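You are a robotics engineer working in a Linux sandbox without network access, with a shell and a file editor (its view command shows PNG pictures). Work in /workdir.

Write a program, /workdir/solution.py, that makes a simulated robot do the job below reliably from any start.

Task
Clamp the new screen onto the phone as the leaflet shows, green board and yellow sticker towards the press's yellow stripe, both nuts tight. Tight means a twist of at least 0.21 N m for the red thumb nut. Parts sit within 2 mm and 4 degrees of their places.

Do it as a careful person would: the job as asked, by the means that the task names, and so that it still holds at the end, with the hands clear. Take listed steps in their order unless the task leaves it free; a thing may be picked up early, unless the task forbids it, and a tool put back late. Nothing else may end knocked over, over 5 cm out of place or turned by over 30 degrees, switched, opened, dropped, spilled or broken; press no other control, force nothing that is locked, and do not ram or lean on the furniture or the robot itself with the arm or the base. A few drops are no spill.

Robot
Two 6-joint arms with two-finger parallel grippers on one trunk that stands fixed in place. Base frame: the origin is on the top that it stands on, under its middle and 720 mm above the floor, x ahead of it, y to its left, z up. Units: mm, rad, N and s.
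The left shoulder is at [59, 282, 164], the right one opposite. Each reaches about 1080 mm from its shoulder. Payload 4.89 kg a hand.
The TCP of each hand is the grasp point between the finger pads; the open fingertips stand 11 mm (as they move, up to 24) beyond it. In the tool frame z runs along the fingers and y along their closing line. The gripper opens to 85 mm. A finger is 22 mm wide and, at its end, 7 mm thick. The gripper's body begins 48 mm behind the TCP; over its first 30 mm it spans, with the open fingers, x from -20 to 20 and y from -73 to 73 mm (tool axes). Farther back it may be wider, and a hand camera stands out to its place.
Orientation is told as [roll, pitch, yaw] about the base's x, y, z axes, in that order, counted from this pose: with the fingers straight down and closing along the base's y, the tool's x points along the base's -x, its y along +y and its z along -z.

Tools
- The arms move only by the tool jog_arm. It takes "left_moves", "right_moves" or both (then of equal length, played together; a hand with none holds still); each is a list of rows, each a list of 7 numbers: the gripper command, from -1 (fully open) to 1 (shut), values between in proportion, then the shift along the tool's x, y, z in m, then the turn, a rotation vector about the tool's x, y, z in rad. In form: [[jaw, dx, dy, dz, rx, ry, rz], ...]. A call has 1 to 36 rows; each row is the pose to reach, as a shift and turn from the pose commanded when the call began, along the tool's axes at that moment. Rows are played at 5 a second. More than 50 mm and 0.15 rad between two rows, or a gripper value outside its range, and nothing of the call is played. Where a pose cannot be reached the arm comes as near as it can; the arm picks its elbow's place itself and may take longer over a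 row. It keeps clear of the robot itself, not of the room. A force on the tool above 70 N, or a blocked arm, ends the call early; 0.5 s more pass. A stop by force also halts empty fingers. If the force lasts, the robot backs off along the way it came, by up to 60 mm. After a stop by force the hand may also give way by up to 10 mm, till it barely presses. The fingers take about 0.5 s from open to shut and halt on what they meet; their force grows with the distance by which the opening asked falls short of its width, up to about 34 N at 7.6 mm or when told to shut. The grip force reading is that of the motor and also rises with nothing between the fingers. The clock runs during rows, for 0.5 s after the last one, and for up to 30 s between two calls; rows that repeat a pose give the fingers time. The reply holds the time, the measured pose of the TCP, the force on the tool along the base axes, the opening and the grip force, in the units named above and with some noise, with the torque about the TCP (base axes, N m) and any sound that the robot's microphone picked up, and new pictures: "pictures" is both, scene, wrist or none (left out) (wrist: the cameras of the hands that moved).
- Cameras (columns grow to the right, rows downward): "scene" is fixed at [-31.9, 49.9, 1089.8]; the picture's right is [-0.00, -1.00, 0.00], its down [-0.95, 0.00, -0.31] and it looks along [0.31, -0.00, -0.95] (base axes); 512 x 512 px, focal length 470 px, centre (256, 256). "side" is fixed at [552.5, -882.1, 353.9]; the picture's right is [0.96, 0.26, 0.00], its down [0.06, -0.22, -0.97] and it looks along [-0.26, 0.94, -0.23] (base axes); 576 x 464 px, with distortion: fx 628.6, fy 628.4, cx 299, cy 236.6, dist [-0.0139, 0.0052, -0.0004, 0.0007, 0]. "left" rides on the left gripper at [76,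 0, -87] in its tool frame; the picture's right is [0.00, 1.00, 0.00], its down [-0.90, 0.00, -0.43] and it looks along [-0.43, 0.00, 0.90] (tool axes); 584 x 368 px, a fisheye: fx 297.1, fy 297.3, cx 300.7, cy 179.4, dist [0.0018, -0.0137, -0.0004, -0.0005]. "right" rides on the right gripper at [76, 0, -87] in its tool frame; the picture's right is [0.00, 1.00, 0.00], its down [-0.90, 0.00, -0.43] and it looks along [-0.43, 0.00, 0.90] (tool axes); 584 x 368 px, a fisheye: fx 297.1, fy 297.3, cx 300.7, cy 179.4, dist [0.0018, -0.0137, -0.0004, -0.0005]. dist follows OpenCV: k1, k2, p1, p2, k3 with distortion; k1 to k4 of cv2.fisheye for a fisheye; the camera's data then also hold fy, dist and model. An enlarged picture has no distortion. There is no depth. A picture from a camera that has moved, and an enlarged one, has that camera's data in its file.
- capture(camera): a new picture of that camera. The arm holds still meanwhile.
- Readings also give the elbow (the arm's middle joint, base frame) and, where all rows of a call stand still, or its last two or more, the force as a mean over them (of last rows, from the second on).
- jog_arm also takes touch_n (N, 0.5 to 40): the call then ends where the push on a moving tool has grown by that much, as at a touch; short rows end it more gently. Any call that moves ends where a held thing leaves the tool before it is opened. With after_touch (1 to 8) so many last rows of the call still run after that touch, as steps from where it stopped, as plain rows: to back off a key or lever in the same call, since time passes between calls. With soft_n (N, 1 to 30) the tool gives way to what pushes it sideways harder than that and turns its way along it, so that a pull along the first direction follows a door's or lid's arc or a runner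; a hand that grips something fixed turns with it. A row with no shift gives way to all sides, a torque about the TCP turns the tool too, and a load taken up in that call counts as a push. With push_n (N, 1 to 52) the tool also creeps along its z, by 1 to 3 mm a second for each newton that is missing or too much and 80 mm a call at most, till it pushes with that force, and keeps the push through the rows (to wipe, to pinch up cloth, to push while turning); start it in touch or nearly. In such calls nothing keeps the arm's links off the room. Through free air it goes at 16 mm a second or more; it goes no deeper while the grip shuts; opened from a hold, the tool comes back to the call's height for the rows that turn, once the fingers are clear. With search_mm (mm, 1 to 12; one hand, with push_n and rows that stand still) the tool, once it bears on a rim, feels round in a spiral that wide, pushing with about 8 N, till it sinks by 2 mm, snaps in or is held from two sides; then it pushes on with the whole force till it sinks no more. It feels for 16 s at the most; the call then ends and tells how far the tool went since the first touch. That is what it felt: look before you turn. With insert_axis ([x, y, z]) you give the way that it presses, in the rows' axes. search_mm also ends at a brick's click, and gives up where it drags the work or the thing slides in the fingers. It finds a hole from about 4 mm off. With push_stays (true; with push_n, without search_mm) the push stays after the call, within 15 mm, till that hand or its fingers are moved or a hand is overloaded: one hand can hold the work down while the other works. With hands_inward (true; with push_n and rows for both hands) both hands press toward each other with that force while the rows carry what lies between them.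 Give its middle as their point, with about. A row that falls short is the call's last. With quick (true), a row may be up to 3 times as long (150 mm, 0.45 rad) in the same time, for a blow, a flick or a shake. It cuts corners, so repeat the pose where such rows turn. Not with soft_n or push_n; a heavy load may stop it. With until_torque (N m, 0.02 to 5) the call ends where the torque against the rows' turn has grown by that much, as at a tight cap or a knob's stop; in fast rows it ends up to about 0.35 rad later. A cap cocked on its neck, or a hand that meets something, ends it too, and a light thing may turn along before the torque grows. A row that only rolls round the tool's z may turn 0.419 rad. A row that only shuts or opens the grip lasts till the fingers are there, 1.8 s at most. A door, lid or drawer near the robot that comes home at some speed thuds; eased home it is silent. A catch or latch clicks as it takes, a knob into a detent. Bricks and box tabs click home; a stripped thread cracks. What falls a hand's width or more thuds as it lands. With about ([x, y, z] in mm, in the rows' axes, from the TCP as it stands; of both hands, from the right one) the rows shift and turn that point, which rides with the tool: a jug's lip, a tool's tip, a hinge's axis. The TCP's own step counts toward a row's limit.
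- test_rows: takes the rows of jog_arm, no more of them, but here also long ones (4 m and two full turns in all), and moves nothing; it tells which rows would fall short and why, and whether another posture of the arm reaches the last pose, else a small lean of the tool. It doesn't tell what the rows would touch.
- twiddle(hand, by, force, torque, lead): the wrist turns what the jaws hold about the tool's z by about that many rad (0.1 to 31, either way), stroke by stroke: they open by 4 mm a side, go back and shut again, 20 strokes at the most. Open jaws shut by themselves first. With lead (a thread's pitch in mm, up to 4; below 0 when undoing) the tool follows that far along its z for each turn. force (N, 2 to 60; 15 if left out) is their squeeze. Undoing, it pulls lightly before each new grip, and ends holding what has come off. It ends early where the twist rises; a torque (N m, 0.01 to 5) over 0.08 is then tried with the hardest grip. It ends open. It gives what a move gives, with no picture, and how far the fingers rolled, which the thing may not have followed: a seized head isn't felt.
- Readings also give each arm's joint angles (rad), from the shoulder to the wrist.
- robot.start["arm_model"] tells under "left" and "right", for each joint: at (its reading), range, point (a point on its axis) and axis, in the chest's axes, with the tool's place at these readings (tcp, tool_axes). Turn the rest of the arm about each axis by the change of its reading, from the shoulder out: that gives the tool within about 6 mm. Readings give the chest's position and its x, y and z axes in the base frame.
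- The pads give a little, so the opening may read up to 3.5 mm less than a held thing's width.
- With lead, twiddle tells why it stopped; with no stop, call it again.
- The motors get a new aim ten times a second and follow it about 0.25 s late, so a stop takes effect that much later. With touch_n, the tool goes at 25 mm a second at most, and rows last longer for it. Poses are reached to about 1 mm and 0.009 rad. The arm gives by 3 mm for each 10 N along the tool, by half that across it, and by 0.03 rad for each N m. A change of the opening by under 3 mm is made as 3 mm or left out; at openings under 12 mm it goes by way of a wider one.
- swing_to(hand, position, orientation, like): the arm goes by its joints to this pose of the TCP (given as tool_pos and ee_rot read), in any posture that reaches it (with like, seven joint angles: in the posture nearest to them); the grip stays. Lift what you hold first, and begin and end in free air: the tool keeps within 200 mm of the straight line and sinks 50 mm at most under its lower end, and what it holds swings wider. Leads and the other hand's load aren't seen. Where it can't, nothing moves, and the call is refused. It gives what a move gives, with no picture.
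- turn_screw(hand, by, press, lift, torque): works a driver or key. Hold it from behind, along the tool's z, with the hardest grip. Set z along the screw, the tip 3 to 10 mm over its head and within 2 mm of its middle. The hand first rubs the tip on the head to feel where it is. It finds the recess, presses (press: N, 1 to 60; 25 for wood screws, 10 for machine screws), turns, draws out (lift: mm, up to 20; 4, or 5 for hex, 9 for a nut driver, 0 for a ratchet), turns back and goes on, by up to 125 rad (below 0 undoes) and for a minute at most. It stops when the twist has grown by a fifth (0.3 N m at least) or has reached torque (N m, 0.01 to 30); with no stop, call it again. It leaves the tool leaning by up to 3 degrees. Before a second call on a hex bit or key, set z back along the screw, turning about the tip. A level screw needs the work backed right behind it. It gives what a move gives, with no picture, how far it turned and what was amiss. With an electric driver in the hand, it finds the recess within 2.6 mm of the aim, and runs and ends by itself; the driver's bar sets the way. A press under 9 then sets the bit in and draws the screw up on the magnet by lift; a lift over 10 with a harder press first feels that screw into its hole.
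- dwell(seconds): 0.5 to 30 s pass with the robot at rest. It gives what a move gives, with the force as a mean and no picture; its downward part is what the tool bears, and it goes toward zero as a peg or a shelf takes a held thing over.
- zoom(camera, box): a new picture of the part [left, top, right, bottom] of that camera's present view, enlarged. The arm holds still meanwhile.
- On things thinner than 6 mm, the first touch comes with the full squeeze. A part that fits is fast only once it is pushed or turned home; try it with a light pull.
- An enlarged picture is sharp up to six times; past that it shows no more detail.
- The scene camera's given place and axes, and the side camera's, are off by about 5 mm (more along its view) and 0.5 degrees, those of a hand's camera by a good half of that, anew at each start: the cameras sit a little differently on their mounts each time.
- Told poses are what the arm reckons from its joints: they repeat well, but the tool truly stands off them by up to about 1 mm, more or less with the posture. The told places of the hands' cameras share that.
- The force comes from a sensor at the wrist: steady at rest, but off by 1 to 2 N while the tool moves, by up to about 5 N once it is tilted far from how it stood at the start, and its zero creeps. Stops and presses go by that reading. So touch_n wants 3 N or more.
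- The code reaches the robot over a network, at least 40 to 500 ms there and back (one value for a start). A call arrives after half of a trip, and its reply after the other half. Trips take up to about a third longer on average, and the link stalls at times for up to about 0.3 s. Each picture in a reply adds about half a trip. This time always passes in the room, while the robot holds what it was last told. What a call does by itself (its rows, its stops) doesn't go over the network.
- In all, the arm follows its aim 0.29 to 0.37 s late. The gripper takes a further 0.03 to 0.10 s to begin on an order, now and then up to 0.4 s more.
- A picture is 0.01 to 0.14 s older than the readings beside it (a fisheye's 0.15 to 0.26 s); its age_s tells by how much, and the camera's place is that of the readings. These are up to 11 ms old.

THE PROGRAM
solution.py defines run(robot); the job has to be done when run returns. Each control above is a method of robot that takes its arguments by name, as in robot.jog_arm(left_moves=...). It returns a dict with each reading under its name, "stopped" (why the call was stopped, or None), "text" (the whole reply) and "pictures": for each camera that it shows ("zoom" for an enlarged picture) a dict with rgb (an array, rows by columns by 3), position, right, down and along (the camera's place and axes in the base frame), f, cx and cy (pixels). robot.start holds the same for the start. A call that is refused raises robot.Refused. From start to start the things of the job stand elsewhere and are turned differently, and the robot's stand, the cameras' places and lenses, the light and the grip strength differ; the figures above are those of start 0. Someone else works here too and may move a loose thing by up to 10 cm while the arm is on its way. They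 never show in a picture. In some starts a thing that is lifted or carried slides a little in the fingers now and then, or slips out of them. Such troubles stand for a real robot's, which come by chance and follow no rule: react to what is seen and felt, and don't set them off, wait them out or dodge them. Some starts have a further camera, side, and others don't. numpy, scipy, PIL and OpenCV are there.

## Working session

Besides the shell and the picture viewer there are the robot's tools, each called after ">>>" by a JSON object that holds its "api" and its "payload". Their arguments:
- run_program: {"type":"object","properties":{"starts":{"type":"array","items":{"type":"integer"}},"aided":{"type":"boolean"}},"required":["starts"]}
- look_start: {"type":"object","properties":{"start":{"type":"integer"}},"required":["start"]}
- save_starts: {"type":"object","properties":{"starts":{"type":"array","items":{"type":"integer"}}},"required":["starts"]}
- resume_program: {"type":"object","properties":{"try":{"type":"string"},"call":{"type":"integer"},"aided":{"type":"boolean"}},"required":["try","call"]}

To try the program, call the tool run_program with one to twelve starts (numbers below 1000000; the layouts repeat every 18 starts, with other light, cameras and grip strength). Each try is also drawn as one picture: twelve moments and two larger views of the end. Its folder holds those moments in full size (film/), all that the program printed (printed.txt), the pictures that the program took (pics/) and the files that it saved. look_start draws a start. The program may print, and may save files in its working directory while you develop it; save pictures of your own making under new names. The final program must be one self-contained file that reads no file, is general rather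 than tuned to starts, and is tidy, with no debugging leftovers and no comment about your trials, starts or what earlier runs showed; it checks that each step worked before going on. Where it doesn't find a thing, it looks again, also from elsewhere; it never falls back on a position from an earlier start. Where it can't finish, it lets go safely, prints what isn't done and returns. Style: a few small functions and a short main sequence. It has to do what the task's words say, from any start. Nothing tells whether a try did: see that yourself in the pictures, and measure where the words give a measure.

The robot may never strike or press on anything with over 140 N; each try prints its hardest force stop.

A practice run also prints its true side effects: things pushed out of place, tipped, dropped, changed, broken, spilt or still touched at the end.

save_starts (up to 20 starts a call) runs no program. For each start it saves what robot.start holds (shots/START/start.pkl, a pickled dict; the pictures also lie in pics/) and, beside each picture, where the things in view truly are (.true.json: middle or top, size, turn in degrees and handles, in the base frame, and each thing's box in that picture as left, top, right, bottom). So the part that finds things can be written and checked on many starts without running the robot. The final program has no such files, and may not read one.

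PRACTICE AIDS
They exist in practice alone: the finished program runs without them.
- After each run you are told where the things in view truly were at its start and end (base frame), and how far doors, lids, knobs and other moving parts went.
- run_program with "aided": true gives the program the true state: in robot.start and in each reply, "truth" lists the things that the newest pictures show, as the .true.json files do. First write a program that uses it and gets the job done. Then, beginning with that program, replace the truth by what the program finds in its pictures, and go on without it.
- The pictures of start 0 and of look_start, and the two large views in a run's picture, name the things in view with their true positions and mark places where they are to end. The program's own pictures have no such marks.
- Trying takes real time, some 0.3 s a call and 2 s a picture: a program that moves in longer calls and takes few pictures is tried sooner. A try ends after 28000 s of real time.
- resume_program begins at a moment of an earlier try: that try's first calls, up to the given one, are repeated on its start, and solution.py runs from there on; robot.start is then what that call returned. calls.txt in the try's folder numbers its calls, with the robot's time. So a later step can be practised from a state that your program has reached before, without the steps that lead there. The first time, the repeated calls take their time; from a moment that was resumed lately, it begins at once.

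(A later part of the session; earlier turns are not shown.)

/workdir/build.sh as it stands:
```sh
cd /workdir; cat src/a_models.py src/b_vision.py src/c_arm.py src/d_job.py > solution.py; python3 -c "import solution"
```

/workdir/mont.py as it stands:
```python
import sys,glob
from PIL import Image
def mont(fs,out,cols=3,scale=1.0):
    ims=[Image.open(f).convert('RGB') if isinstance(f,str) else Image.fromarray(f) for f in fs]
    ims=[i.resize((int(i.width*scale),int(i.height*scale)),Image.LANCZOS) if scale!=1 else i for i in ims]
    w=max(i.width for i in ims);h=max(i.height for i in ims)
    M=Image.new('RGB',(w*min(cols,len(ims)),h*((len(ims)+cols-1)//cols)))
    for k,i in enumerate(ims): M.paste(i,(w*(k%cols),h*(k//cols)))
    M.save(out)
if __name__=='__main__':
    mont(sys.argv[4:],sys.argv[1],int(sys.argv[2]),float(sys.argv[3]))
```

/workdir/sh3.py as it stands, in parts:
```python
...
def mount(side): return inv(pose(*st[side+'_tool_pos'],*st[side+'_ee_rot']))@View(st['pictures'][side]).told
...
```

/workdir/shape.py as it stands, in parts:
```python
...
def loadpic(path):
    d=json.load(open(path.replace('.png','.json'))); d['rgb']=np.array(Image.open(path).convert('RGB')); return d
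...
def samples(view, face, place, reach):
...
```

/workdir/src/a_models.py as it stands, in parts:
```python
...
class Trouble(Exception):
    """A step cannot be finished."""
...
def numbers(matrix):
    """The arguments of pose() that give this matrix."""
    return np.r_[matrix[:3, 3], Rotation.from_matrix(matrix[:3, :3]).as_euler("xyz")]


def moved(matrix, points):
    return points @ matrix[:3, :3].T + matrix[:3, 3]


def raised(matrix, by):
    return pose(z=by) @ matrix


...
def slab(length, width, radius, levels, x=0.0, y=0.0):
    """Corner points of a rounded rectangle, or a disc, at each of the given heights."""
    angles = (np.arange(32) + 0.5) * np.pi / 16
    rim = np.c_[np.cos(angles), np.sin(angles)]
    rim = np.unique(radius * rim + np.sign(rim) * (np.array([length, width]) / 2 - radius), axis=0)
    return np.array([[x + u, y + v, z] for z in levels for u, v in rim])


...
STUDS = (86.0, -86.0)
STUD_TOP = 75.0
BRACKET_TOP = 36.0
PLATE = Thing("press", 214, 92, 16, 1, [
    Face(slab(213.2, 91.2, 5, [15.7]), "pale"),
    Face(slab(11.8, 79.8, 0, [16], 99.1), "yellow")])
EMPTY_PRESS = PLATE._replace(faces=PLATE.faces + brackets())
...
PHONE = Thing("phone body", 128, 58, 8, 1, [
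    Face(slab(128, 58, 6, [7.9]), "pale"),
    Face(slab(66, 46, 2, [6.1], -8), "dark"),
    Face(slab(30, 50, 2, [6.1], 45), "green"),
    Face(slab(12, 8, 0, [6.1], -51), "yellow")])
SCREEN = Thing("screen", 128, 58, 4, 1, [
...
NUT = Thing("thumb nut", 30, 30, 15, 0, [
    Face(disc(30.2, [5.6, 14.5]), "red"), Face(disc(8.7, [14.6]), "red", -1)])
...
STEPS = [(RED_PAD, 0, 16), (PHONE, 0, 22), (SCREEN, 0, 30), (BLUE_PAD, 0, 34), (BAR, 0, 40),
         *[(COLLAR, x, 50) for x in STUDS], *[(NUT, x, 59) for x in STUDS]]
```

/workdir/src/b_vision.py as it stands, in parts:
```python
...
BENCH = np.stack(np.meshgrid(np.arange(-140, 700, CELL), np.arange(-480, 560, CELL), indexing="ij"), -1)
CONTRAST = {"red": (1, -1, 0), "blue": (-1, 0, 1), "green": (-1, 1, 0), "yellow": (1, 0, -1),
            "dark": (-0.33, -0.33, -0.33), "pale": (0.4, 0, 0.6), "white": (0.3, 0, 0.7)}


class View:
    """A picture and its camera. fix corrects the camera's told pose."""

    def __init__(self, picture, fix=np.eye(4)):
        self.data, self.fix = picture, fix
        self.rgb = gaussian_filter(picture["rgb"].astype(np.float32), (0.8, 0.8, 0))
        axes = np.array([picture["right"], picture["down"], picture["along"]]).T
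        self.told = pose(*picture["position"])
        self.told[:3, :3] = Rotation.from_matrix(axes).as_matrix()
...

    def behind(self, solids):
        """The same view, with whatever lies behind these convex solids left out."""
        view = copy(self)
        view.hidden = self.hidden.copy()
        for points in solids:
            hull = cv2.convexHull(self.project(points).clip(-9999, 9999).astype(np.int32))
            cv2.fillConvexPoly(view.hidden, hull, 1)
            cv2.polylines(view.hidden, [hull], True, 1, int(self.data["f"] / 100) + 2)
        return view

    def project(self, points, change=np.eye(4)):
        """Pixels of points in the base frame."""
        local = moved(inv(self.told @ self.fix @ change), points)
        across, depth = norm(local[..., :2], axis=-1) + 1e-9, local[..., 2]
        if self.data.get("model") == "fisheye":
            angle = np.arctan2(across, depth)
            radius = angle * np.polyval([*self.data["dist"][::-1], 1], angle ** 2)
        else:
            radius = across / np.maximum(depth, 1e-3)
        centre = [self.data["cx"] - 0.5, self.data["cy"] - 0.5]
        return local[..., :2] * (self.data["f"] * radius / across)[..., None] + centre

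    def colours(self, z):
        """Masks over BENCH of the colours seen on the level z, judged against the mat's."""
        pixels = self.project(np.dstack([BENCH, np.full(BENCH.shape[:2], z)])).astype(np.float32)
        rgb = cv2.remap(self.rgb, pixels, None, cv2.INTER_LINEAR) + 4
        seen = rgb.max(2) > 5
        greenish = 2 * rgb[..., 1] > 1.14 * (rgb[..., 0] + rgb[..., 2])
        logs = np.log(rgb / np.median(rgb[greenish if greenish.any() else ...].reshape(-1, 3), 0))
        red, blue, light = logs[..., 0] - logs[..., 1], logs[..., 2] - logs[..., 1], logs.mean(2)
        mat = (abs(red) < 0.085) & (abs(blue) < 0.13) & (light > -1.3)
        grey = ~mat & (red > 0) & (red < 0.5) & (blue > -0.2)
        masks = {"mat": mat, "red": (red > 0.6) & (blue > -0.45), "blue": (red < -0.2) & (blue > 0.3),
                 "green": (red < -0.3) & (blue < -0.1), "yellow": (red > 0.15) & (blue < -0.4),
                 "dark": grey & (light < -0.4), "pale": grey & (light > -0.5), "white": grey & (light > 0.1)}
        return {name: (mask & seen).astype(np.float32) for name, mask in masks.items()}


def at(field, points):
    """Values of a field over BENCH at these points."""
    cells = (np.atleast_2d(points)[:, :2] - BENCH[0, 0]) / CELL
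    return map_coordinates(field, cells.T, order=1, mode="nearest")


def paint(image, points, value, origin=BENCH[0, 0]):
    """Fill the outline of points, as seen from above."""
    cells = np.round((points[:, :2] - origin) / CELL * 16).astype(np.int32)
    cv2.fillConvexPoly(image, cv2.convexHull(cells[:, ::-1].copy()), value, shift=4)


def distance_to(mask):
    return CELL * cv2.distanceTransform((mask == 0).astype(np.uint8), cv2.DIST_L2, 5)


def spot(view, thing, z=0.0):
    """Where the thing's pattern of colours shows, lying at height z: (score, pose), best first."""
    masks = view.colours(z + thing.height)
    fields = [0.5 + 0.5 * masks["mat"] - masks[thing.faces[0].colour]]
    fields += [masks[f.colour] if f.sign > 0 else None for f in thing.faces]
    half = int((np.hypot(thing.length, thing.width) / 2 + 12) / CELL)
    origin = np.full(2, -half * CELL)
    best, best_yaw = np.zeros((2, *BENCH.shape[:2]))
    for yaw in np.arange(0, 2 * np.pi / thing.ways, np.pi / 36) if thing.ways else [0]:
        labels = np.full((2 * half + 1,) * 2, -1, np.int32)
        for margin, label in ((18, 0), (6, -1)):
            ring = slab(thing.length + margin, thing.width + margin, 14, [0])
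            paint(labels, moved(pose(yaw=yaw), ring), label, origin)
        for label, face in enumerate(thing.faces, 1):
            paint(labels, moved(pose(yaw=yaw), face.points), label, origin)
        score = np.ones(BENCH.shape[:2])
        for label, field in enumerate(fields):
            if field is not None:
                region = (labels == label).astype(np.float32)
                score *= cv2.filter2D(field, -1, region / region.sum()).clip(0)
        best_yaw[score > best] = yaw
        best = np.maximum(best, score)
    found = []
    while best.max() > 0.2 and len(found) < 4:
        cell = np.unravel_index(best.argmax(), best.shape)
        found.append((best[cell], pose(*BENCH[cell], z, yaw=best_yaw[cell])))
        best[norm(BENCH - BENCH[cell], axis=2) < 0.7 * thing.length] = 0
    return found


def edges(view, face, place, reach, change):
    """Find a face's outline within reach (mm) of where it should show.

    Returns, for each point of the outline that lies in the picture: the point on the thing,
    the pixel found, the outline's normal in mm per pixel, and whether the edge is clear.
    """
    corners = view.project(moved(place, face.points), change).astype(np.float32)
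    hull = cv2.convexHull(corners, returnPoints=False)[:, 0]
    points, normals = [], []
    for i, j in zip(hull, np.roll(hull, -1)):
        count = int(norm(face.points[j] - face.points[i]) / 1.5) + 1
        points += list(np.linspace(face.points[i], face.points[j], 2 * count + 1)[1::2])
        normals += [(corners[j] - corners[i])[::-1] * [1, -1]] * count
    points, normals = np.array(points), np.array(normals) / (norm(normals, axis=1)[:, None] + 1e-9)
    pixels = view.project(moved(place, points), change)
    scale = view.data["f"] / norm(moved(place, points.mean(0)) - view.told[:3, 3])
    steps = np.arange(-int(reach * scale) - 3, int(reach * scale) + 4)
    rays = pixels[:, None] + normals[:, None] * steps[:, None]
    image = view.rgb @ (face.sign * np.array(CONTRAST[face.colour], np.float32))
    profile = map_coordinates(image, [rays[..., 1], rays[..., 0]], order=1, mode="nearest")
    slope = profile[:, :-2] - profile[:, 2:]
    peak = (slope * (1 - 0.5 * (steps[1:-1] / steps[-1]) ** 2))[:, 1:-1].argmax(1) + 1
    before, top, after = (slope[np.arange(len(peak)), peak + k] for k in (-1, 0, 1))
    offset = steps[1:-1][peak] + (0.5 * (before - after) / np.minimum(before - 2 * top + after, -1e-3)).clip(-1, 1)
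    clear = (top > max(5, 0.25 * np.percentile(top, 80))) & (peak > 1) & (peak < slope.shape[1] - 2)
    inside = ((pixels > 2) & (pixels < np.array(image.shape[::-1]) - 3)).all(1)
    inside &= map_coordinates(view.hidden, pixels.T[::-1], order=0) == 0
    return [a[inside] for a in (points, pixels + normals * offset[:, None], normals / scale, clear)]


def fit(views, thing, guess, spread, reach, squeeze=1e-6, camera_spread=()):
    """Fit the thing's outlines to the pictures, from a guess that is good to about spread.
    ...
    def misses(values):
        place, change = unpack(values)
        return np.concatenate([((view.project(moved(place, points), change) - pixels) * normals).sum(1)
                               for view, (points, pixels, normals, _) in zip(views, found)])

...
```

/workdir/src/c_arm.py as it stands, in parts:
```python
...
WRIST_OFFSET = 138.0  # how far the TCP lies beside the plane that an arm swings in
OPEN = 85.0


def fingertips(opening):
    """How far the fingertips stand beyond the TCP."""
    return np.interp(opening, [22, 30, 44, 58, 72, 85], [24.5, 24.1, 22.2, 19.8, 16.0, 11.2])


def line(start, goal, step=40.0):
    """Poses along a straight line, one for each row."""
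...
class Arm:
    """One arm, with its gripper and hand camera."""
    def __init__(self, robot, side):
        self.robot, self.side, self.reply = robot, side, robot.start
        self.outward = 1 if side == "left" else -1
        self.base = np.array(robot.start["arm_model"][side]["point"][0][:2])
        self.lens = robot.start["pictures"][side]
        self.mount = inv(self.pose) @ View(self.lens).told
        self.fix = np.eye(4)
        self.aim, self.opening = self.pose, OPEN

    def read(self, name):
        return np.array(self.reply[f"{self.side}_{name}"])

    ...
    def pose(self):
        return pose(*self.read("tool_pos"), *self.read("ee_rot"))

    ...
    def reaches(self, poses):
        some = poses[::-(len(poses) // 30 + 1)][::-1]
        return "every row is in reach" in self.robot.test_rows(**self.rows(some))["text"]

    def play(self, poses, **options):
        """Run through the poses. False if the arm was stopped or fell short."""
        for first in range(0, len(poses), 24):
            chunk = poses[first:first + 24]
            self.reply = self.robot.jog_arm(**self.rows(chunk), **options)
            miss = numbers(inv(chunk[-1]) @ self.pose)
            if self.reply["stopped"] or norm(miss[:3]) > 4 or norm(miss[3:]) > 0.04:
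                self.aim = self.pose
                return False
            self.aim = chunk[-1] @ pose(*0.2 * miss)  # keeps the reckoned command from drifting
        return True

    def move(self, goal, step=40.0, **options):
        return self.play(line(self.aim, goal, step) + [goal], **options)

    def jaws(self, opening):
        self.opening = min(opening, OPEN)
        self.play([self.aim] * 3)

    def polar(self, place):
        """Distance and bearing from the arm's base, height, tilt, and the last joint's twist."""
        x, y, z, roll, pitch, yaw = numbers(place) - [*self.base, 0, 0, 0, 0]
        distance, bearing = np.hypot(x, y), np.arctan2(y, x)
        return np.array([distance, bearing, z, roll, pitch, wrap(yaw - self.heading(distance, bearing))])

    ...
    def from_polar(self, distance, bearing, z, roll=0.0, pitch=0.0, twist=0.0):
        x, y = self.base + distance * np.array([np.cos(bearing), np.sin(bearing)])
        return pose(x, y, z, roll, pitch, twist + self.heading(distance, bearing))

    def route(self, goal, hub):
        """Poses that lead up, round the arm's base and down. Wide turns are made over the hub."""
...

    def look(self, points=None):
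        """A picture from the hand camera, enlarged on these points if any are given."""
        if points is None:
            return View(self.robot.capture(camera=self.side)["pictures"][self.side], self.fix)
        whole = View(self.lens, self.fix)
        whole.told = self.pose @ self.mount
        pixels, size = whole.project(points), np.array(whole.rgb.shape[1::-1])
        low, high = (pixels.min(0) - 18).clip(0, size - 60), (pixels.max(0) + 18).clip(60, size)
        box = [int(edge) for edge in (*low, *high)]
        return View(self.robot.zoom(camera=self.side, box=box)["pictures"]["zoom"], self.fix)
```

```bash
cd /workdir && python3 - <<'EOF'
s=open('src/b_vision.py').read()
old=s[s.index('class View:'):s.index('    def behind(')]
new='''def camera_pose(picture):
    axes = np.array([picture["right"], picture["down"], picture["along"]]).T
    matrix = pose(*picture["position"])
    matrix[:3, :3] = Rotation.from_matrix(axes).as_matrix()
    return matrix


class View:
    """A picture and the pose of its camera."""

    def __init__(self, picture, camera=None):
        self.data = picture
        self.camera = camera_pose(picture) if camera is None else camera
        self.rgb = gaussian_filter(picture["rgb"].astype(np.float32), (0.8, 0.8, 0))
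        self.hidden = np.zeros(self.rgb.shape[:2], np.uint8)

'''
s=s.replace(old,new)
s=s.replace("inv(self.told @ self.fix @ change)","inv(self.camera @ change)").replace("view.told[:3, 3]","view.camera[:3, 3]")
s=s.replace('"white": (0.3, 0, 0.7)}','"white": (1.2, -1.4, 0.8)}')
open('src/b_vision.py','w').write(s)

s=open('src/c_arm.py').read()
s=s.replace('''        self.mount = inv(self.pose) @ View(self.lens).told
        self.fix = np.eye(4)
''','''        self.mount = inv(self.pose) @ camera_pose(self.lens)
''')
old=s[s.index('    def look('):]
new='''    def look(self, points=None):
        """A picture from the hand camera, enlarged on these points if any are given."""
        camera = self.pose @ self.mount
        if points is None:
            return View(self.robot.capture(camera=self.side)["pictures"][self.side], camera)
        pixels = View(self.lens, camera).project(points)
        size = np.array(self.lens["rgb"].shape[1::-1])
        low, high = (pixels.min(0) - 18).clip(0, size - 60), (pixels.max(0) + 18).clip(60, size)
        box = [int(edge) for edge in (*low, *high)]
        return View(self.robot.zoom(camera=self.side, box=box)["pictures"]["zoom"], camera)

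    def fingers(self):
        """The two fingers as convex solids in the base frame."""
        gap = self.read("gripper_width") / 2
        return [moved(self.pose, np.r_[slab(22, 7, 0, [2 - fingertips(2 * gap)], 0, side * (gap + 3.5)),
                                       slab(26, 14, 0, [-4], 0, side * (gap + 7)),
                                       slab(36, 50, 0, [25, 45], 0, side * (gap + 20))]) for side in (1, -1)]
'''
s=s.replace(old,new)
s=s.replace('''            self.aim = chunk[-1] @ pose(*0.2 * miss)  # keeps the reckoned command from drifting
''','''            # Rows count from the commanded pose, which is not told: it is reckoned from the misses.
            self.aim = chunk[-1] @ pose(*miss - 0.75 * miss.clip(-JOINT_STEPS, JOINT_STEPS))
''')
s=s.replace('''OPEN = 85.0
''','''JOINT_STEPS = np.array([0.5, 0.5, 0.5, 0.002, 0.002, 0.005])  # the miss that the motors' steps explain
OPEN = 85.0
''')
open('src/c_arm.py','w').write(s)
EOF
cat > src/d_job.py <<'EOF'


# ---------------------------------------------------------------- the job

HOVER = 135.0  # TCP height from which things are looked at; what is held then clears the studs
HIGH = 370.0  # TCP height that clears the leaflets
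LYING = (8, 8, 1, 0.02, 0.02, 0.15)  # how well a spotted thing's pose is known
HELD = (4, 1, 2, 0.01, 0.08, 0.02)  # how a thing may shift in the fingers
SUPPORT = 0.45  # the share of a thing's outlines that a picture must bear out


def outline(thing, place):
    return moved(place, slab(thing.length, thing.width, 6 if thing.ways else thing.width / 2, [0, thing.height]))


def alike(thing, seen, other):
    """Of the poses in which a symmetrical thing looks as seen, the one nearest to other."""
    turn = numbers(inv(seen) @ other)[5]
    if thing.ways:
        turn = round(turn * thing.ways / (2 * np.pi)) * 2 * np.pi / thing.ways
    return seen @ pose(yaw=turn)


def flat(place):
    x, y, _, _, _, yaw = numbers(place)
    return pose(x, y, yaw=yaw)


def fmt(m):
    n = numbers(m)
    return f"[{n[0]:.2f} {n[1]:.2f} {n[2]:.2f} | {np.degrees(n[3]):.2f} {np.degrees(n[4]):.2f} {np.degrees(n[5]):.2f}]"


class Job:
    def __init__(self, robot):
        self.robot = robot
        self.arms = [Arm(robot, side) for side in ("left", "right")]
        self.arm = None
        self.press = pose(260, 0, 0)
        self.placed = []  # (thing, its seat in the press's frame)
        self.overviews = []
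        self.taken = []
        self.to_tall = None

    # ---- getting about

    @property
    def hub(self):
        return pose(*self.press[:2, 3], HOVER)

    def go(self, goal, arm=None):
        arm = arm or self.arm
        if not arm.play(arm.route(goal, self.hub)):
            raise Trouble(f"the {arm.side} arm could not get through")

    def park(self, arm):
        """Fold an arm back behind its shoulder, where the other arm can reach past it."""
        self.go(arm.from_polar(330, arm.outward * 2.2, HIGH), arm)

    def use(self, arm):
        """Bring this arm out over the middle of the bench, and the other one away."""
        if arm is not self.arm:
            if self.arm:
                self.park(self.arm)
            self.arm = arm
            self.go(arm.from_polar(*arm.polar(self.hub)[:2], HIGH))

    def survey(self):
        """Two wide pictures of the bench from the working arm, looking out and looking back."""
        arm, views = self.arm, []
        for x, yaw in ((350, 0), (250, -arm.outward * 0.9 * np.pi)):
            self.go(pose(x, arm.outward * 120, HIGH, yaw=yaw))
            views.append(arm.look())
        return views

    # ---- the press

    def start(self):
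        """Survey the bench, and measure the press and each hand camera's mount."""
        self.park(self.arms[1])
        for arm in self.arms:
            self.use(arm)
            views = self.survey()
            self.spot_press(views)
            self.calibrate(views)
            self.overviews += views
        self.map_bench()

    def spot_press(self, views):
        found = [hit for view in views for hit in spot(view, PLATE)]
        found = found or spot(View(self.robot.capture(camera="scene")["pictures"]["scene"]), PLATE)
        if not found:
            raise Trouble("the press is nowhere to be seen")
        self.press = max(found, key=lambda hit: hit[0])[1]

    def calibrate(self, earlier):
        """Fit the press and the camera's mount together, to views from four sides."""
        arm, press, views = self.arm, self.press, []
        stands = [press @ pose(x, 0, HOVER, yaw=yaw)
                  for x, yaw in ((-15, 0), (15, np.pi), (50, np.pi / 2), (-50, -np.pi / 2))]
        for stand in sorted(stands, key=lambda place: arm.polar(place)[5]):
            if abs(arm.polar(stand)[5]) < 2.95:
                self.go(stand)
                views.append(arm.look(outline(PLATE, press)))
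                press, support, change = fit(views, EMPTY_PRESS, press, (8, 8, 0.01, 0.004, 0.004, 0.1), 12,
                                             camera_spread=(3, 3, 6, 0.006, 0.006, 0.006))
                press[2, 3], arm.mount = 0, arm.mount @ change
                for view in views + earlier:
                    view.camera = view.camera @ change
        print("cal", arm.side, fmt(press), round(support, 2), fmt(arm.mount))
        if support < SUPPORT:
            raise Trouble("the press could not be measured")
        self.press = flat(press)

    def map_bench(self):
        """Note where things stand that are too big to be parts."""
        taken = (sum(view.colours(0)["mat"] for view in self.overviews) == 0).astype(np.uint8)
        paint(taken, moved(self.press, slab(PLATE.length + 30, PLATE.width + 30, 0, [0])), 0)
        tall = cv2.morphologyEx(taken, cv2.MORPH_OPEN, np.ones((37, 37)))
        self.to_tall = distance_to(cv2.dilate(tall, np.ones((15, 15))) & taken)

    def see_press(self, view, covers, shift):
        """The press's pose in a picture, if it lies within shift (mm) of where it was."""
        covers = covers + self.arm.fingers() + [outline(thing, self.press @ seat) for thing, seat in self.placed]
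        press, support, _ = fit([view.behind(covers)], EMPTY_PRESS, self.press,
                                (shift / 2, shift / 2, 0.4, 0.002, 0.002, shift / 200), shift + 1)
        print("  press", fmt(inv(self.press) @ press), round(support, 2))
        return press if support > SUPPORT else None

    # ---- picking a part up

    def sightings(self, thing, views):
        found = [(score, place, view) for view in views for score, place in spot(view, thing)
                 if at(self.to_tall, place[:3, 3]) > 8]
        return [hit[1:] for hit in sorted(found, key=lambda hit: -hit[0])]

    def grips(self, arm, thing, place, view):
        """Hand poses that grip the thing, those with most room about them first."""
        to_any = distance_to(cv2.morphologyEx(1 - view.colours(0)["mat"], cv2.MORPH_OPEN, np.ones((2, 2))))
        height = fingertips(thing.width) + 0.2 * thing.height
        yaws = np.arange(0, 2 * np.pi, np.pi if thing.ways else np.pi / 12)
        ranked = []
        for shift in (0, 15, -15, 30, -30, 48, -48) if thing.ways else (0,):
            for yaw in yaws:
                grip = place @ pose(shift, 0, height, yaw=yaw)
                fingers = moved(grip, slab(22, thing.width + 28, 0, [0]))
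                body = moved(grip, np.array([[0, 66, 0], [0, -66, 0], [-85, 0, 0]]))
                studs = norm(body[:2, None, :2] - moved(self.press, np.array([[x, 0, 0] for x in STUDS]))[:, :2], axis=2)
                twist = arm.polar(grip)[5]
                cost = (abs(shift) / 3 + abs(twist) + 2 * abs(twist - arm.polar(arm.aim)[5])
                        + 3 * (5 - at(to_any, fingers)).clip(0).sum()
                        + 0.5 * (35 - at(self.to_tall, body)).clip(0).sum() + 2 * (28 - studs).clip(0).sum())
                if abs(twist) < 2.9:
                    ranked.append((cost, grip))
        return [grip for _, grip in sorted(ranked, key=lambda pair: pair[0])]

    def plan_grip(self, thing, place, view):
        """Choose the arm and a grip that it can reach."""
        def effort(arm):
            distance = arm.polar(place)[0]
            return distance - 150 * (arm is self.arm) + 1000 * (distance < 290)

        for arm in sorted(self.arms, key=effort):
            self.use(arm)
            for grip in self.grips(arm, thing, place, view)[:16]:
                above = raised(grip, HOVER - grip[2, 3])
                if arm.reaches(arm.route(above, self.hub) + line(above, grip)):
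                    return grip
        return None

    def approach(self, thing, place, view):
        """Close in on a sighting, looking again on the way. Returns the thing's pose and the grip."""
        for _ in range(5):
            grip = self.plan_grip(thing, place, view)
            if grip is None:
                return None
            arm, above = self.arm, raised(grip, HOVER - grip[2, 3])
            arm.opening = min(thing.width + 14, OPEN)
            self.go(above)
            view = arm.look()
            fits = [fit([view], thing, guess, LYING, 8)[:2] for _, guess in spot(view, thing, place[2, 3])
                    if norm(guess[:2, 3] - place[:2, 3]) < 160 and at(self.to_tall, guess[:3, 3]) > 8]
            print("  hover", arm.side, [(fmt(p), float(round(s, 2))) for p, s in fits if s > 0.3])
            fits = [seen for seen, support in fits if support > SUPPORT]
            if not fits:
                return None
            seen = min(fits, key=lambda seen: norm(seen[:2, 3] - place[:2, 3]))
            seen = alike(thing, seen, place)
            change, hold, place = numbers(inv(place) @ seen), inv(place) @ grip, seen
            if norm(change[:2]) > 12 or abs(change[5]) > 0.15:
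                continue
            arm.move(raised(place @ hold, 35))
            seen, support, _ = fit([arm.look(outline(thing, place))], thing, place, LYING, 4)
            print("  low", fmt(seen), round(support, 2))
            if support > SUPPORT:
                seen = alike(thing, seen, place)
                return seen, seen @ hold
            arm.move(above)
        return None

    def pick(self, thing):
        """Find the thing and lift it. Returns its pose in the hand."""
        for place, view in self.sightings(thing, self.overviews):
            if any(norm(place[:2, 3] - spot_[:2, 3]) < 25 for spot_ in self.taken):
                continue
            found = self.approach(thing, place, view)
            if not found:
                continue
            arm, (place, grip) = self.arm, found
            arm.move(raised(grip, 20))
            ok = arm.move(grip, 4, touch_n=6)
            arm.jaws(0)
            held = inv(arm.pose) @ place
            if not thing.ways:
                held = held @ pose(yaw=-numbers(held)[5])
            print("  grip", ok, fmt(held), arm.read("gripper_width"), arm.read("grip_force"), arm.read("contact_force"))
            self.taken.append(place)
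            away = 25 * grip[:2, 3] / norm(grip[:2, 3]) * (norm(grip[:2, 3]) < 150)
            low = raised(arm.aim, 22)
            arm.play(line(arm.aim, low, 12) + line(low, pose(*away) @ low) +
                     line(pose(*away) @ low, pose(*away, HOVER - low[2, 3]) @ low))
            return held
        raise Trouble(f"the {thing.name} was not found")

    # ---- putting a part in

    def in_hand(self, view, thing, held):
        """The held thing's pose in the hand, measured anew."""
        hand = self.arm.pose
        seen, support, _ = fit([view], thing, hand @ held, HELD, 6, squeeze=0.05 if "pad" in thing.name else 1e-6)
        held = inv(hand) @ alike(thing, seen, hand @ held)
        print("  in hand", fmt(held), round(support, 2), self.arm.read("gripper_width"))
        return held

    def put(self, thing, held, x, z):
        arm = self.arm
        seats = [pose(x, 0, z, yaw=yaw) for yaw in (0, np.pi)[:1 if thing.ways == 1 else 2]]
        twists = [arm.polar(self.press @ s @ inv(held))[5] for s in seats]
        seat = seats[np.argmin([abs(t - arm.polar(arm.aim)[5]) + 10 * (abs(t) > 2.6) for t in twists])]
        if not thing.ways:
            seat = seats[int(x < 0)]
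        rim = (BRACKET_TOP if z < BRACKET_TOP else STUD_TOP) - z
        goal = self.press @ seat @ inv(held)
        self.go(pose(55, 0, HOVER - goal[2, 3]) @ goal)
        view = arm.look(np.r_[outline(thing, arm.pose @ held), outline(PLATE, self.press)])
        held = self.in_hand(view, thing, held)
        self.press = flat(self.see_press(view, [outline(thing, arm.pose @ held)], 6))
        goal = self.press @ seat @ inv(held)
        arm.move(raised(goal, HOVER - goal[2, 3]))
        for attempt in range(4):
            arm.move(self.press @ seat @ pose(z=rim + 5) @ inv(held), 15)
            view = arm.look(outline(thing, arm.pose @ held))
            held = self.in_hand(view, thing, held)
            press = self.see_press(view, [outline(thing, arm.pose @ held)], 1) if z < BRACKET_TOP else None
            place = (self.press if press is None else press) @ seat
            arm.move(place @ pose(z=rim + 2) @ inv(held))
            print("  before", fmt(inv(place) @ arm.pose @ held), arm.read("contact_force"))
            if thing is NUT:
                return self.screw(place, held)
            free = arm.move(place @ pose(z=-2.5) @ inv(held), 1.5, touch_n=8)
            held = self.in_hand(arm.look(outline(thing, arm.pose @ held)), thing, held)
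            off = inv(place) @ arm.pose @ held
            print("  down", free, fmt(off), arm.read("contact_force"), arm.read("torque"))
            if off[2, 3] < 1.5:
                break
        arm.jaws(thing.width + 12)
        self.placed.append((thing, seat))
        self.check(thing, seat)

    def check(self, thing, seat):
        arm = self.arm
        stand = self.press @ pose(seat[0, 3] / 2, 0, HOVER, yaw=numbers(inv(self.press) @ arm.aim)[5] // np.pi * 0)
        self.go(raised(arm.aim, HOVER - arm.aim[2, 3]) @ pose(-15))
        view = arm.look(np.r_[outline(PLATE, self.press), outline(thing, self.press @ seat)])
        press = self.see_press(view, [], 4)
        seen, support, _ = fit([view.behind(arm.fingers())], thing, press @ seat, (1, 1, 3, 0.03, 0.03, 0.03), 3)
        print("  seated", fmt(inv(press @ seat) @ seen), round(support, 2))
        self.press = flat(press)

    def screw(self, place, held):
        import pickle
        pickle.dump((place, held, self.press, [a.mount for a in self.arms], self.arm.side, self.arm.aim), open("state.pkl", "wb"))
        print(repr((place.tolist(), held.tolist(), self.arm.side)))
        raise Trouble("stop here")


def run(robot):
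    job = Job(robot)
    job.start()
    try:
        for thing, x, z in STEPS:
            print("=====", thing.name, job.arm.reply["time"])
            job.put(thing, job.pick(thing), x, z)
    except Trouble as e:
        print(e)
EOF
bash build.sh
```

```text
(no output)
```

>>> {"api": "run_program", "payload": {"starts": [17]}}

```text
start 17: the program ran to its end; ended at 179 s after 59 calls; force stops 0; side effects: none; picture: runs/012_start17/film.png
truly, at the start (base frame, mm): red press pad middle [81.0, 165.0, 3.0], turned 88.0 degrees; white phone body middle [320.0, 259.0, 4.0], turned -171.0 degrees; new phone screen middle [454.0, 82.0, 10.0], turned -88.0 degrees; blue press pad middle [218.0, -153.0, 3.0], turned 0.0 degrees; gold pressure bar middle [373.0, -37.0, 5.0], turned -95.0 degrees; white collar middle [176.0, -234.0, 5.0], turned 42.0 degrees; white collar middle [124.0, 43.0, 5.0], turned -21.0 degrees; red thumb nut middle [467.0, -206.0, 8.0], turned -51.0 degrees; red thumb nut middle [369.0, -200.0, 8.0], turned 36.0 degrees; small white monitor middle [505.0, -385.0, 43.0], turned -90.0 degrees; black thumb nut middle [423.0, -280.0, 8.0], turned -90.0 degrees; screen press leaflet middle [623.0, -11.0, 133.0], turned -91.0 degrees; short orange spacer middle [430.0, -357.0, 10.0], turned -90.0 degrees; black thumb nut middle [365.0, -280.0, 8.0], turned -90.0 degrees; monitor rest middle [505.0, -385.0, 9.0], turned -90.0 degrees; long black spacer middle [430.0, -425.0, 28.0], turned -90.0 degrees
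truly, at the end (base frame, mm): red press pad middle [272.0, 60.0, 19.0], turned 90.0 degrees; white phone body middle [320.0, 259.0, 4.0], turned -171.0 degrees; new phone screen middle [454.0, 82.0, 10.0], turned -88.0 degrees; blue press pad middle [218.0, -153.0, 3.0], turned 0.0 degrees; gold pressure bar middle [373.0, -37.0, 5.0], turned -95.0 degrees; white collar middle [176.0, -234.0, 5.0], turned 42.0 degrees; white collar middle [124.0, 43.0, 5.0], turned -21.0 degrees; red thumb nut middle [467.0, -206.0, 8.0], turned -51.0 degrees; red thumb nut middle [369.0, -200.0, 8.0], turned 36.0 degrees; screen press middle [272.0, 60.0, 37.0], turned -90.0 degrees; screen press leaflet middle [623.0, -11.0, 133.0], turned -91.0 degrees; gold board clamp middle [250.0, -280.0, 4.0], turned -90.0 degrees; gold board clamp middle [305.0, -280.0, 4.0], turned -90.0 degrees; black thumb nut middle [365.0, -280.0, 8.0], turned -90.0 degrees; black thumb nut middle [423.0, -280.0, 8.0], turned -90.0 degrees; short orange spacer middle [430.0, -357.0, 10.0], turned -90.0 degrees
cal left [271.76 60.00 0.00 | -0.16 -0.09 90.05] 0.82 [-77.13 3.65 82.91 | 154.20 0.05 90.15]
cal right [272.70 59.71 0.00 | -0.19 -0.06 89.90] 0.81 [-73.56 1.04 78.90 | 154.60 0.21 89.48]
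===== red pad 134.8
  hover right [('[82.17 165.19 0.29 | -0.03 0.20 88.17]', 1.0)]
  low [81.54 165.50 0.43 | -0.20 0.10 88.11] 1.0
  grip True [-0.15 -0.04 -21.57 | 0.09 -0.02 -0.01] 56.0 20.4 [ 0.  -0.5  3.2]
  in hand [-0.38 0.26 -21.96 | 0.04 -0.36 -0.02] 0.87 56.0
  press [0.31 -0.26 -0.27 | -0.03 -0.05 -0.05] 0.8
  in hand [-0.33 0.27 -22.03 | 0.03 -0.33 -0.01] 0.85 56.0
  press [-0.18 0.27 0.15 | -0.03 -0.00 0.14] 0.79
  before [0.18 0.17 22.53 | -0.11 0.08 -0.27] [ 0.4 -0.3  0.1]
  in hand [-0.11 0.26 -22.22 | 0.00 -0.37 -0.04] 0.82 56.3
  down True [0.71 -0.27 -0.47 | -0.25 -0.26 0.16] [-0.1 -1.3  6. ] [0.16 0.05 0.01]
  press [-0.03 0.28 0.07 | -0.03 -0.03 0.05] 0.89
  seated [0.67 -0.28 -0.44 | -0.36 0.05 0.12] 0.9
===== phone body 178.3
the phone body was not found
```

```bash
cd /workdir && cat t_spot.py
```

```text
import pickle,json,sys,time
exec(open('src/a_models.py').read()+open('src/b_vision.py').read())
N={'red press pad':RED_PAD,'blue press pad':BLUE_PAD,'gold pressure bar':BAR,'new phone screen':SCREEN,'white phone body':PHONE,'white collar':COLLAR,'red thumb nut':NUT}
for s in range(int(sys.argv[1]),58,4):
    d=pickle.load(open(f'shots/{s}/start.pkl','rb')); v=View(d['pictures']['scene'])
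    T=json.load(open(f'shots/{s}/pics/000_scene.true.json'))['things']; o=f'{s}: '; t0=time.time()
    for n,th in N.items():
        tr=[t for t in T if t['name']==n]; o+=th.name[:4]+' '
        for sc,P in spot(v,th):
            e=min([norm(P[:2,3]-t['centre'][:2]) for t in tr]+[999])
            o+=f'{sc:.2f}'+('' if e<30 else f'X{P[:2,3].astype(int)}')+' '
    o+='press '+str([(round(float(a),2),numbers(b)[[0,1,5]].round(1).tolist()) for a,b in spot(v,PLATE)])
    print(o,round(time.time()-t0,1))
```

```bash
cd /workdir && cat > t_ph.py <<'EOF'
from shape import *
import glob
ims=[]
def test(v,P,tag):
    m=v.colours(7); labels=np.full(BENCH.shape[:2],-1,np.int32)
    for k,f in enumerate(PHONE.faces): paint(labels,moved(P,f.points),k)
    u=v.project(moved(P,PHONE.faces[0].points))
    if u.min()<0 or (u.max(0)>v.rgb.shape[1::-1]).any(): return
    hits=spot(v,PHONE)
    print(tag,[round(float(m[f.colour][labels==k].mean()),2) for k,f in enumerate(PHONE.faces)],'notmat',round(float(1-m['mat'][labels==0].mean()),2),[(round(float(s),2),int(norm(p[:2,3]-P[:2,3]))) for s,p in hits])
    lo=(u.mean(0)-60).clip(0).astype(int); ims.append(cv2.resize(v.data['rgb'][lo[1]:lo[1]+120,lo[0]:lo[0]+120],None,fx=2,fy=2))
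for s in range(0,58):
    d=pickle.load(open(f'shots/{s}/start.pkl','rb'))
    T=[t for t in json.load(open(f'shots/{s}/pics/000_scene.true.json'))['things'] if 'phone body' in t['name']]
    if not T: continue
    P=pose(*T[0]['centre'][:2],0,yaw=np.radians(T[0]['yaw'])+np.pi)
    for c in ('left','right'): test(View(d['pictures'][c]),P,f'{s} {c}')
for f in sorted(glob.glob('runs/012_start17/pics/*_left.png')+glob.glob('runs/012_start17/pics/*_right.png')):
    test(View(loadpic(f)),pose(320,259,0,yaw=np.radians(9)),f)
mont(ims,'v/a.png',8,1)
EOF
python3 t_ph.py
```

```text
11 left [0.72, 0.8, 0.15, 0.17] notmat 0.76 []
16 left [0.71, 0.83, 0.63, 0.29] notmat 0.74 []
27 right [0.51, 0.64, 0.0, 0.0] notmat 1.0 []
29 right [0.88, 0.67, 0.26, 0.0] notmat 0.89 []
34 left [0.8, 0.83, 0.59, 0.23] notmat 0.81 []
52 left [0.79, 0.85, 0.59, 0.4] notmat 0.81 []
54 left [0.87, 0.79, 0.53, 0.12] notmat 0.88 []
54 right [0.61, 0.6, 0.32, 0.0] notmat 0.66 []
runs/012_start17/pics/008_left.png [0.71, 0.78, 0.48, 0.06] notmat 0.76 []
runs/012_start17/pics/039_right.png [0.75, 0.73, 0.33, 0.0] notmat 0.79 []
runs/012_start17/pics/043_right.png [0.81, 0.71, 0.32, 0.0] notmat 0.84 []
runs/012_start17/pics/062_right.png [0.75, 0.79, 0.26, 0.15] notmat 0.91 []
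```

View /workdir/v/a.png

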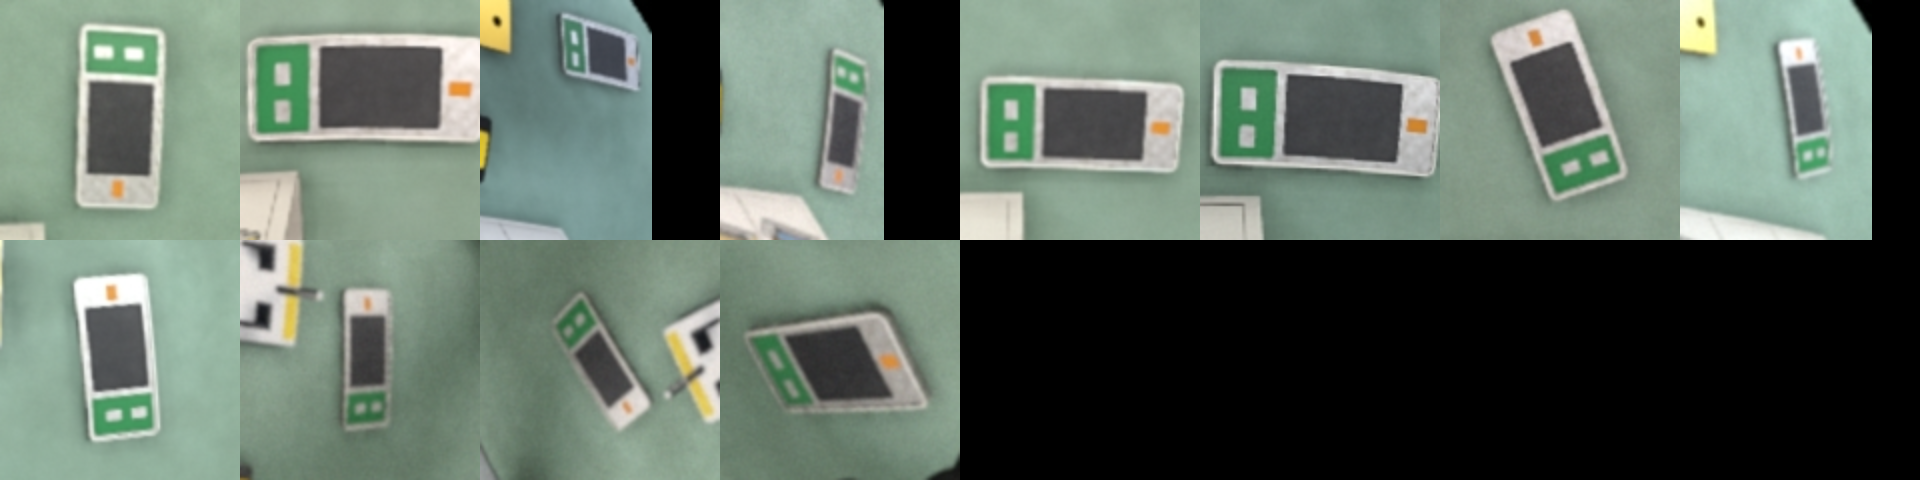

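```bash
cd /workdir && cat > t_col.py <<'EOF'
from shape import *
import collections
R=collections.defaultdict(list)
def logs(v,z):
    pixels = v.project(np.dstack([BENCH, np.full(BENCH.shape[:2], z)])).astype(np.float32)
    rgb = cv2.remap(v.rgb, pixels, None, cv2.INTER_LINEAR) + 4
    greenish = 2 * rgb[..., 1] > 1.14 * (rgb[..., 0] + rgb[..., 2])
    l = np.log(rgb / np.median(rgb[greenish].reshape(-1, 3), 0))
    return np.dstack([l[...,0]-l[...,1],l[...,2]-l[...,1],l.mean(2)]),rgb.max(2)>12
reg={'white phone body':[('board',(45,0,20,40),-1),('battery',(-8,0,50,30),-1),('floor',(-51,15,12,8),-1)],'new phone screen':[('screen',(0,0,80,40),-1),('sticker',(54,0,6,16),-1)],
'red press pad':[('redpad',(0,0,100,40),1)],'blue press pad':[('bluepad',(0,0,100,40),1)],'gold pressure bar':[('bar',(0,0,140,30),1)],'red thumb nut':[('nut',(0,0,18,18),1)],'white collar':[('collar',(0,0,14,14),1)]}
for s in range(58):
    d=pickle.load(open(f'shots/{s}/start.pkl','rb'))
    for c in ('left','right','scene'):
        v=View(d['pictures'][c]); L,seen=logs(v,7)
        for t in json.load(open(f'shots/{s}/pics/000_{c}.true.json'))['things']:
            for nm,(x,y,l,w),sg in reg.get(t['name'],[]):
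                m=np.zeros(BENCH.shape[:2],np.uint8); paint(m,moved(pose(*t['centre'][:2],0,yaw=np.radians(t['yaw'])+np.pi),slab(l,w,0,[0],x,y)),1)
                if m.sum() and seen[m>0].all() and (c!='scene' or nm not in('sticker','floor','nut','collar')): R[nm+('S' if c=='scene' else '')].append(np.median(L[m>0],0))
np.set_printoptions(precision=2,suppress=True)
for k,v in sorted(R.items()): v=np.array(v); print(k,len(v),'red',np.percentile(v[:,0],[0,10,50,90,100]),'blue',np.percentile(v[:,1],[0,10,50,90,100]),'light',np.percentile(v[:,2],[0,10,50,90,100]))
EOF
python3 t_col.py
```

```text
bar 10 red [-0.06  0.2   0.38  0.4   0.4 ] blue [-0.79 -0.79 -0.78 -0.49 -0.18] light [-0.41 -0.4  -0.26  0.12  0.19]
barS 58 red [0.37 0.37 0.39 0.41 0.42] blue [-0.81 -0.79 -0.78 -0.74 -0.69] light [-0.51 -0.28 -0.21 -0.09  0.07]
battery 24 red [-0.23  0.13  0.16  0.17  0.18] blue [0.13 0.13 0.14 0.23 0.77] light [-0.81 -0.76 -0.63 -0.52 -0.39]
batteryS 58 red [0.15 0.15 0.16 0.18 0.2 ] blue [0.11 0.13 0.15 0.17 0.22] light [-1.01 -0.94 -0.79 -0.64 -0.21]
bluepad 2 red [-0.55 -0.55 -0.54 -0.54 -0.54] blue [0.54 0.54 0.54 0.55 0.55] light [-0.14 -0.14 -0.13 -0.12 -0.11]
bluepadS 58 red [-0.51 -0.49 -0.46 -0.42  0.13] blue [0.18 0.51 0.53 0.57 0.61] light [-0.27 -0.15 -0.08  0.05  0.19]
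board 33 red [-0.57 -0.5  -0.28 -0.15 -0.08] blue [-0.34 -0.29 -0.16 -0.08  0.54] light [-0.48 -0.36 -0.22 -0.02  0.08]
boardS 58 red [-0.54 -0.44 -0.25 -0.1   0.02] blue [-0.33 -0.27 -0.17 -0.08  0.03] light [-0.56 -0.41 -0.29 -0.12  0.09]
collar 68 red [-0.21  0.13  0.18  0.19  0.22] blue [0.02 0.04 0.06 0.16 0.79] light [0.12 0.2  0.34 0.49 0.59]
floor 24 red [-0.21  0.12  0.18  0.21  0.22] blue [0.05 0.08 0.11 0.17 0.72] light [-0.12  0.17  0.35  0.58  0.63]
nut 78 red [0.63 0.86 1.12 1.26 1.32] blue [-0.01  0.03  0.06  0.13  0.82] light [-0.76 -0.6  -0.4  -0.16  0.1 ]
redpad 1 red [1.05 1.05 1.05 1.05 1.05] blue [-0.07 -0.07 -0.07 -0.07 -0.07] light [-0.35 -0.35 -0.35 -0.35 -0.35]
redpadS 58 red [-0.01  0.88  1.07  1.11  1.13] blue [-0.11 -0.08 -0.07  0.01  0.18] light [-1.   -0.73 -0.48 -0.17  0.15]
screen 82 red [-0.29  0.04  0.09  0.12  0.14] blue [0.24 0.3  0.35 0.44 1.07] light [-1.24 -1.19 -1.06 -0.9  -0.72]
screenS 58 red [0.04 0.1  0.11 0.13 0.15] blue [0.23 0.25 0.27 0.31 0.36] light [-1.33 -0.94 -0.88 -0.79 -0.68]
sticker 91 red [-0.06  0.18  0.28  0.33  0.35] blue [-2.21 -1.39 -1.04 -0.6   0.28] light [-1.14 -0.39 -0.04  0.14  0.33]
```

```bash
cd /workdir && python3 - <<'EOF'
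s=open('src/b_vision.py').read()
old=s[s.index('        greenish = 2 *'):s.index('        red, blue, light =')]
s=s.replace(old,'''        logs = np.log(rgb / mat_colour(rgb[seen]))
''')
s=s.replace('"green": (red < -0.3) & (blue < -0.1)','"green": (red < -0.11) & (blue < 0)')
s=s.replace('''def at(field, points):''','''def mat_colour(samples):
    """The commonest greenish colour among the samples."""
    hues = np.log(samples[:, [0, 2]] / samples[:, [1]])
    counts, reds, blues = np.histogram2d(*hues.T, bins=(35, 50), range=((-0.8, -0.1), (-0.6, 0.4)))
    red, blue = np.unravel_index(gaussian_filter(counts, 1).argmax(), counts.shape)
    distance = norm(hues - [reds[red] + 0.01, blues[blue] + 0.01], axis=1)
    return np.median(samples[distance < distance.min() + 0.08], 0)


def at(field, points):''')
s=s.replace("fields += [masks[f.colour] if f.sign > 0 else None for f in thing.faces]","fields += [masks.get(face.colour) if face.sign > 0 else None for face in thing.faces]")
s=s.replace('"yellow": (1, 0, -1),','"yellow": (1, 0, -1), "orange": (1, 0, -1),')
open('src/b_vision.py','w').write(s)
s=open('src/a_models.py').read()
s=s.replace('[6.1], -51), "yellow")','[6.1], -51), "orange")')
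open('src/a_models.py','w').write(s)
s=open('t_col.py').read()
s=s.replace("l = np.log(rgb / np.median(rgb[greenish].reshape(-1, 3), 0))","l = np.log(rgb / mat_colour(rgb[rgb.max(2)>5]))")
open('t_col.py','w').write(s)
s=open('t_ph.py').read()
s=s.replace("for k,f in enumerate(PHONE.faces)],","for k,f in enumerate(PHONE.faces[:3])],")
open('t_ph.py','w').write(s)
EOF
bash build.sh; python3 t_col.py; python3 t_ph.py
```

```text
bar 10 red [0.21 0.23 0.39 0.4  0.41] blue [-0.79 -0.79 -0.78 -0.6  -0.54] light [-0.42 -0.4  -0.28  0.13  0.2 ]
barS 58 red [0.37 0.38 0.39 0.41 0.42] blue [-0.82 -0.8  -0.78 -0.77 -0.74] light [-0.51 -0.31 -0.24 -0.15  0.03]
battery 24 red [0.15 0.16 0.17 0.17 0.18] blue [0.13 0.13 0.14 0.14 0.15] light [-0.88 -0.81 -0.65 -0.54 -0.45]
batteryS 58 red [0.15 0.16 0.16 0.18 0.19] blue [0.11 0.12 0.14 0.15 0.16] light [-1.02 -0.97 -0.83 -0.73 -0.27]
bluepad 2 red [-0.54 -0.54 -0.54 -0.53 -0.53] blue [0.54 0.54 0.54 0.54 0.54] light [-0.15 -0.15 -0.15 -0.14 -0.14]
bluepadS 58 red [-0.5  -0.49 -0.46 -0.43  0.14] blue [0.18 0.51 0.53 0.55 0.56] light [-0.29 -0.17 -0.1  -0.02  0.02]
board 33 red [-0.56 -0.47 -0.26 -0.11 -0.07] blue [-0.34 -0.29 -0.18 -0.1  -0.07] light [-0.49 -0.37 -0.25 -0.09 -0.04]
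boardS 58 red [-0.54 -0.43 -0.24 -0.1   0.  ] blue [-0.33 -0.27 -0.18 -0.09 -0.02] light [-0.56 -0.45 -0.33 -0.17  0.03]
collar 68 red [0.06 0.15 0.18 0.2  0.21] blue [0.02 0.04 0.05 0.07 0.12] light [0.12 0.19 0.3  0.4  0.46]
floor 24 red [0.11 0.17 0.18 0.21 0.22] blue [0.05 0.08 0.1  0.11 0.12] light [-0.12  0.12  0.29  0.52  0.61]
nut 78 red [0.82 0.98 1.15 1.26 1.28] blue [-0.01  0.03  0.05  0.07  0.09] light [-0.76 -0.61 -0.44 -0.18 -0.06]
redpad 1 red [1.04 1.04 1.04 1.04 1.04] blue [-0.07 -0.07 -0.07 -0.07 -0.07] light [-0.35 -0.35 -0.35 -0.35 -0.35]
redpadS 58 red [-0.01  0.89  1.07  1.11  1.14] blue [-0.11 -0.08 -0.07 -0.03  0.18] light [-1.01 -0.77 -0.52 -0.25  0.12]
screen 82 red [0.03 0.07 0.09 0.12 0.13] blue [0.24 0.29 0.33 0.38 0.43] light [-1.31 -1.19 -1.08 -0.97 -0.78]
screenS 58 red [0.05 0.1  0.11 0.13 0.15] blue [0.23 0.25 0.26 0.28 0.36] light [-1.35 -0.95 -0.91 -0.88 -0.85]
sticker 91 red [0.06 0.2  0.29 0.33 0.35] blue [-2.21 -1.41 -1.06 -0.73  0.27] light [-1.18 -0.39 -0.07  0.06  0.2 ]
11 left [0.72, 0.8, 0.48] notmat 0.76 [(0.44, 5)]
16 left [0.77, 0.84, 0.7] notmat 0.8 [(0.55, 5)]
27 right [0.7, 0.69, 0.33] notmat 0.71 [(0.21, 7)]
29 right [0.8, 0.79, 0.65] notmat 0.81 [(0.39, 2)]
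34 left [0.82, 0.83, 0.71] notmat 0.83 [(0.55, 2)]
52 left [0.8, 0.85, 0.69] notmat 0.82 [(0.57, 3)]
54 left [0.89, 0.8, 0.69] notmat 0.9 [(0.55, 1)]
54 right [0.59, 0.62, 0.59] notmat 0.64 [(0.35, 8)]
runs/012_start17/pics/008_left.png [0.71, 0.78, 0.62] notmat 0.76 [(0.5, 6)]
runs/012_start17/pics/039_right.png [0.72, 0.73, 0.6] notmat 0.77 [(0.41, 5)]
runs/012_start17/pics/043_right.png [0.78, 0.72, 0.64] notmat 0.81 [(0.41, 3)]
runs/012_start17/pics/062_right.png [0.76, 0.79, 0.45] notmat 0.91 [(0.5, 6)]
```

```bash
cd /workdir && sed -i 's/grey = ~mat & (red > 0) \&/grey = ~mat \& (red > -0.05) \&/' src/b_vision.py && grep -n "grey =" src/b_vision.py && bash build.sh
```

```text
56:        grey = ~mat & (red > -0.05) & (red < 0.5) & (blue > -0.2)
```

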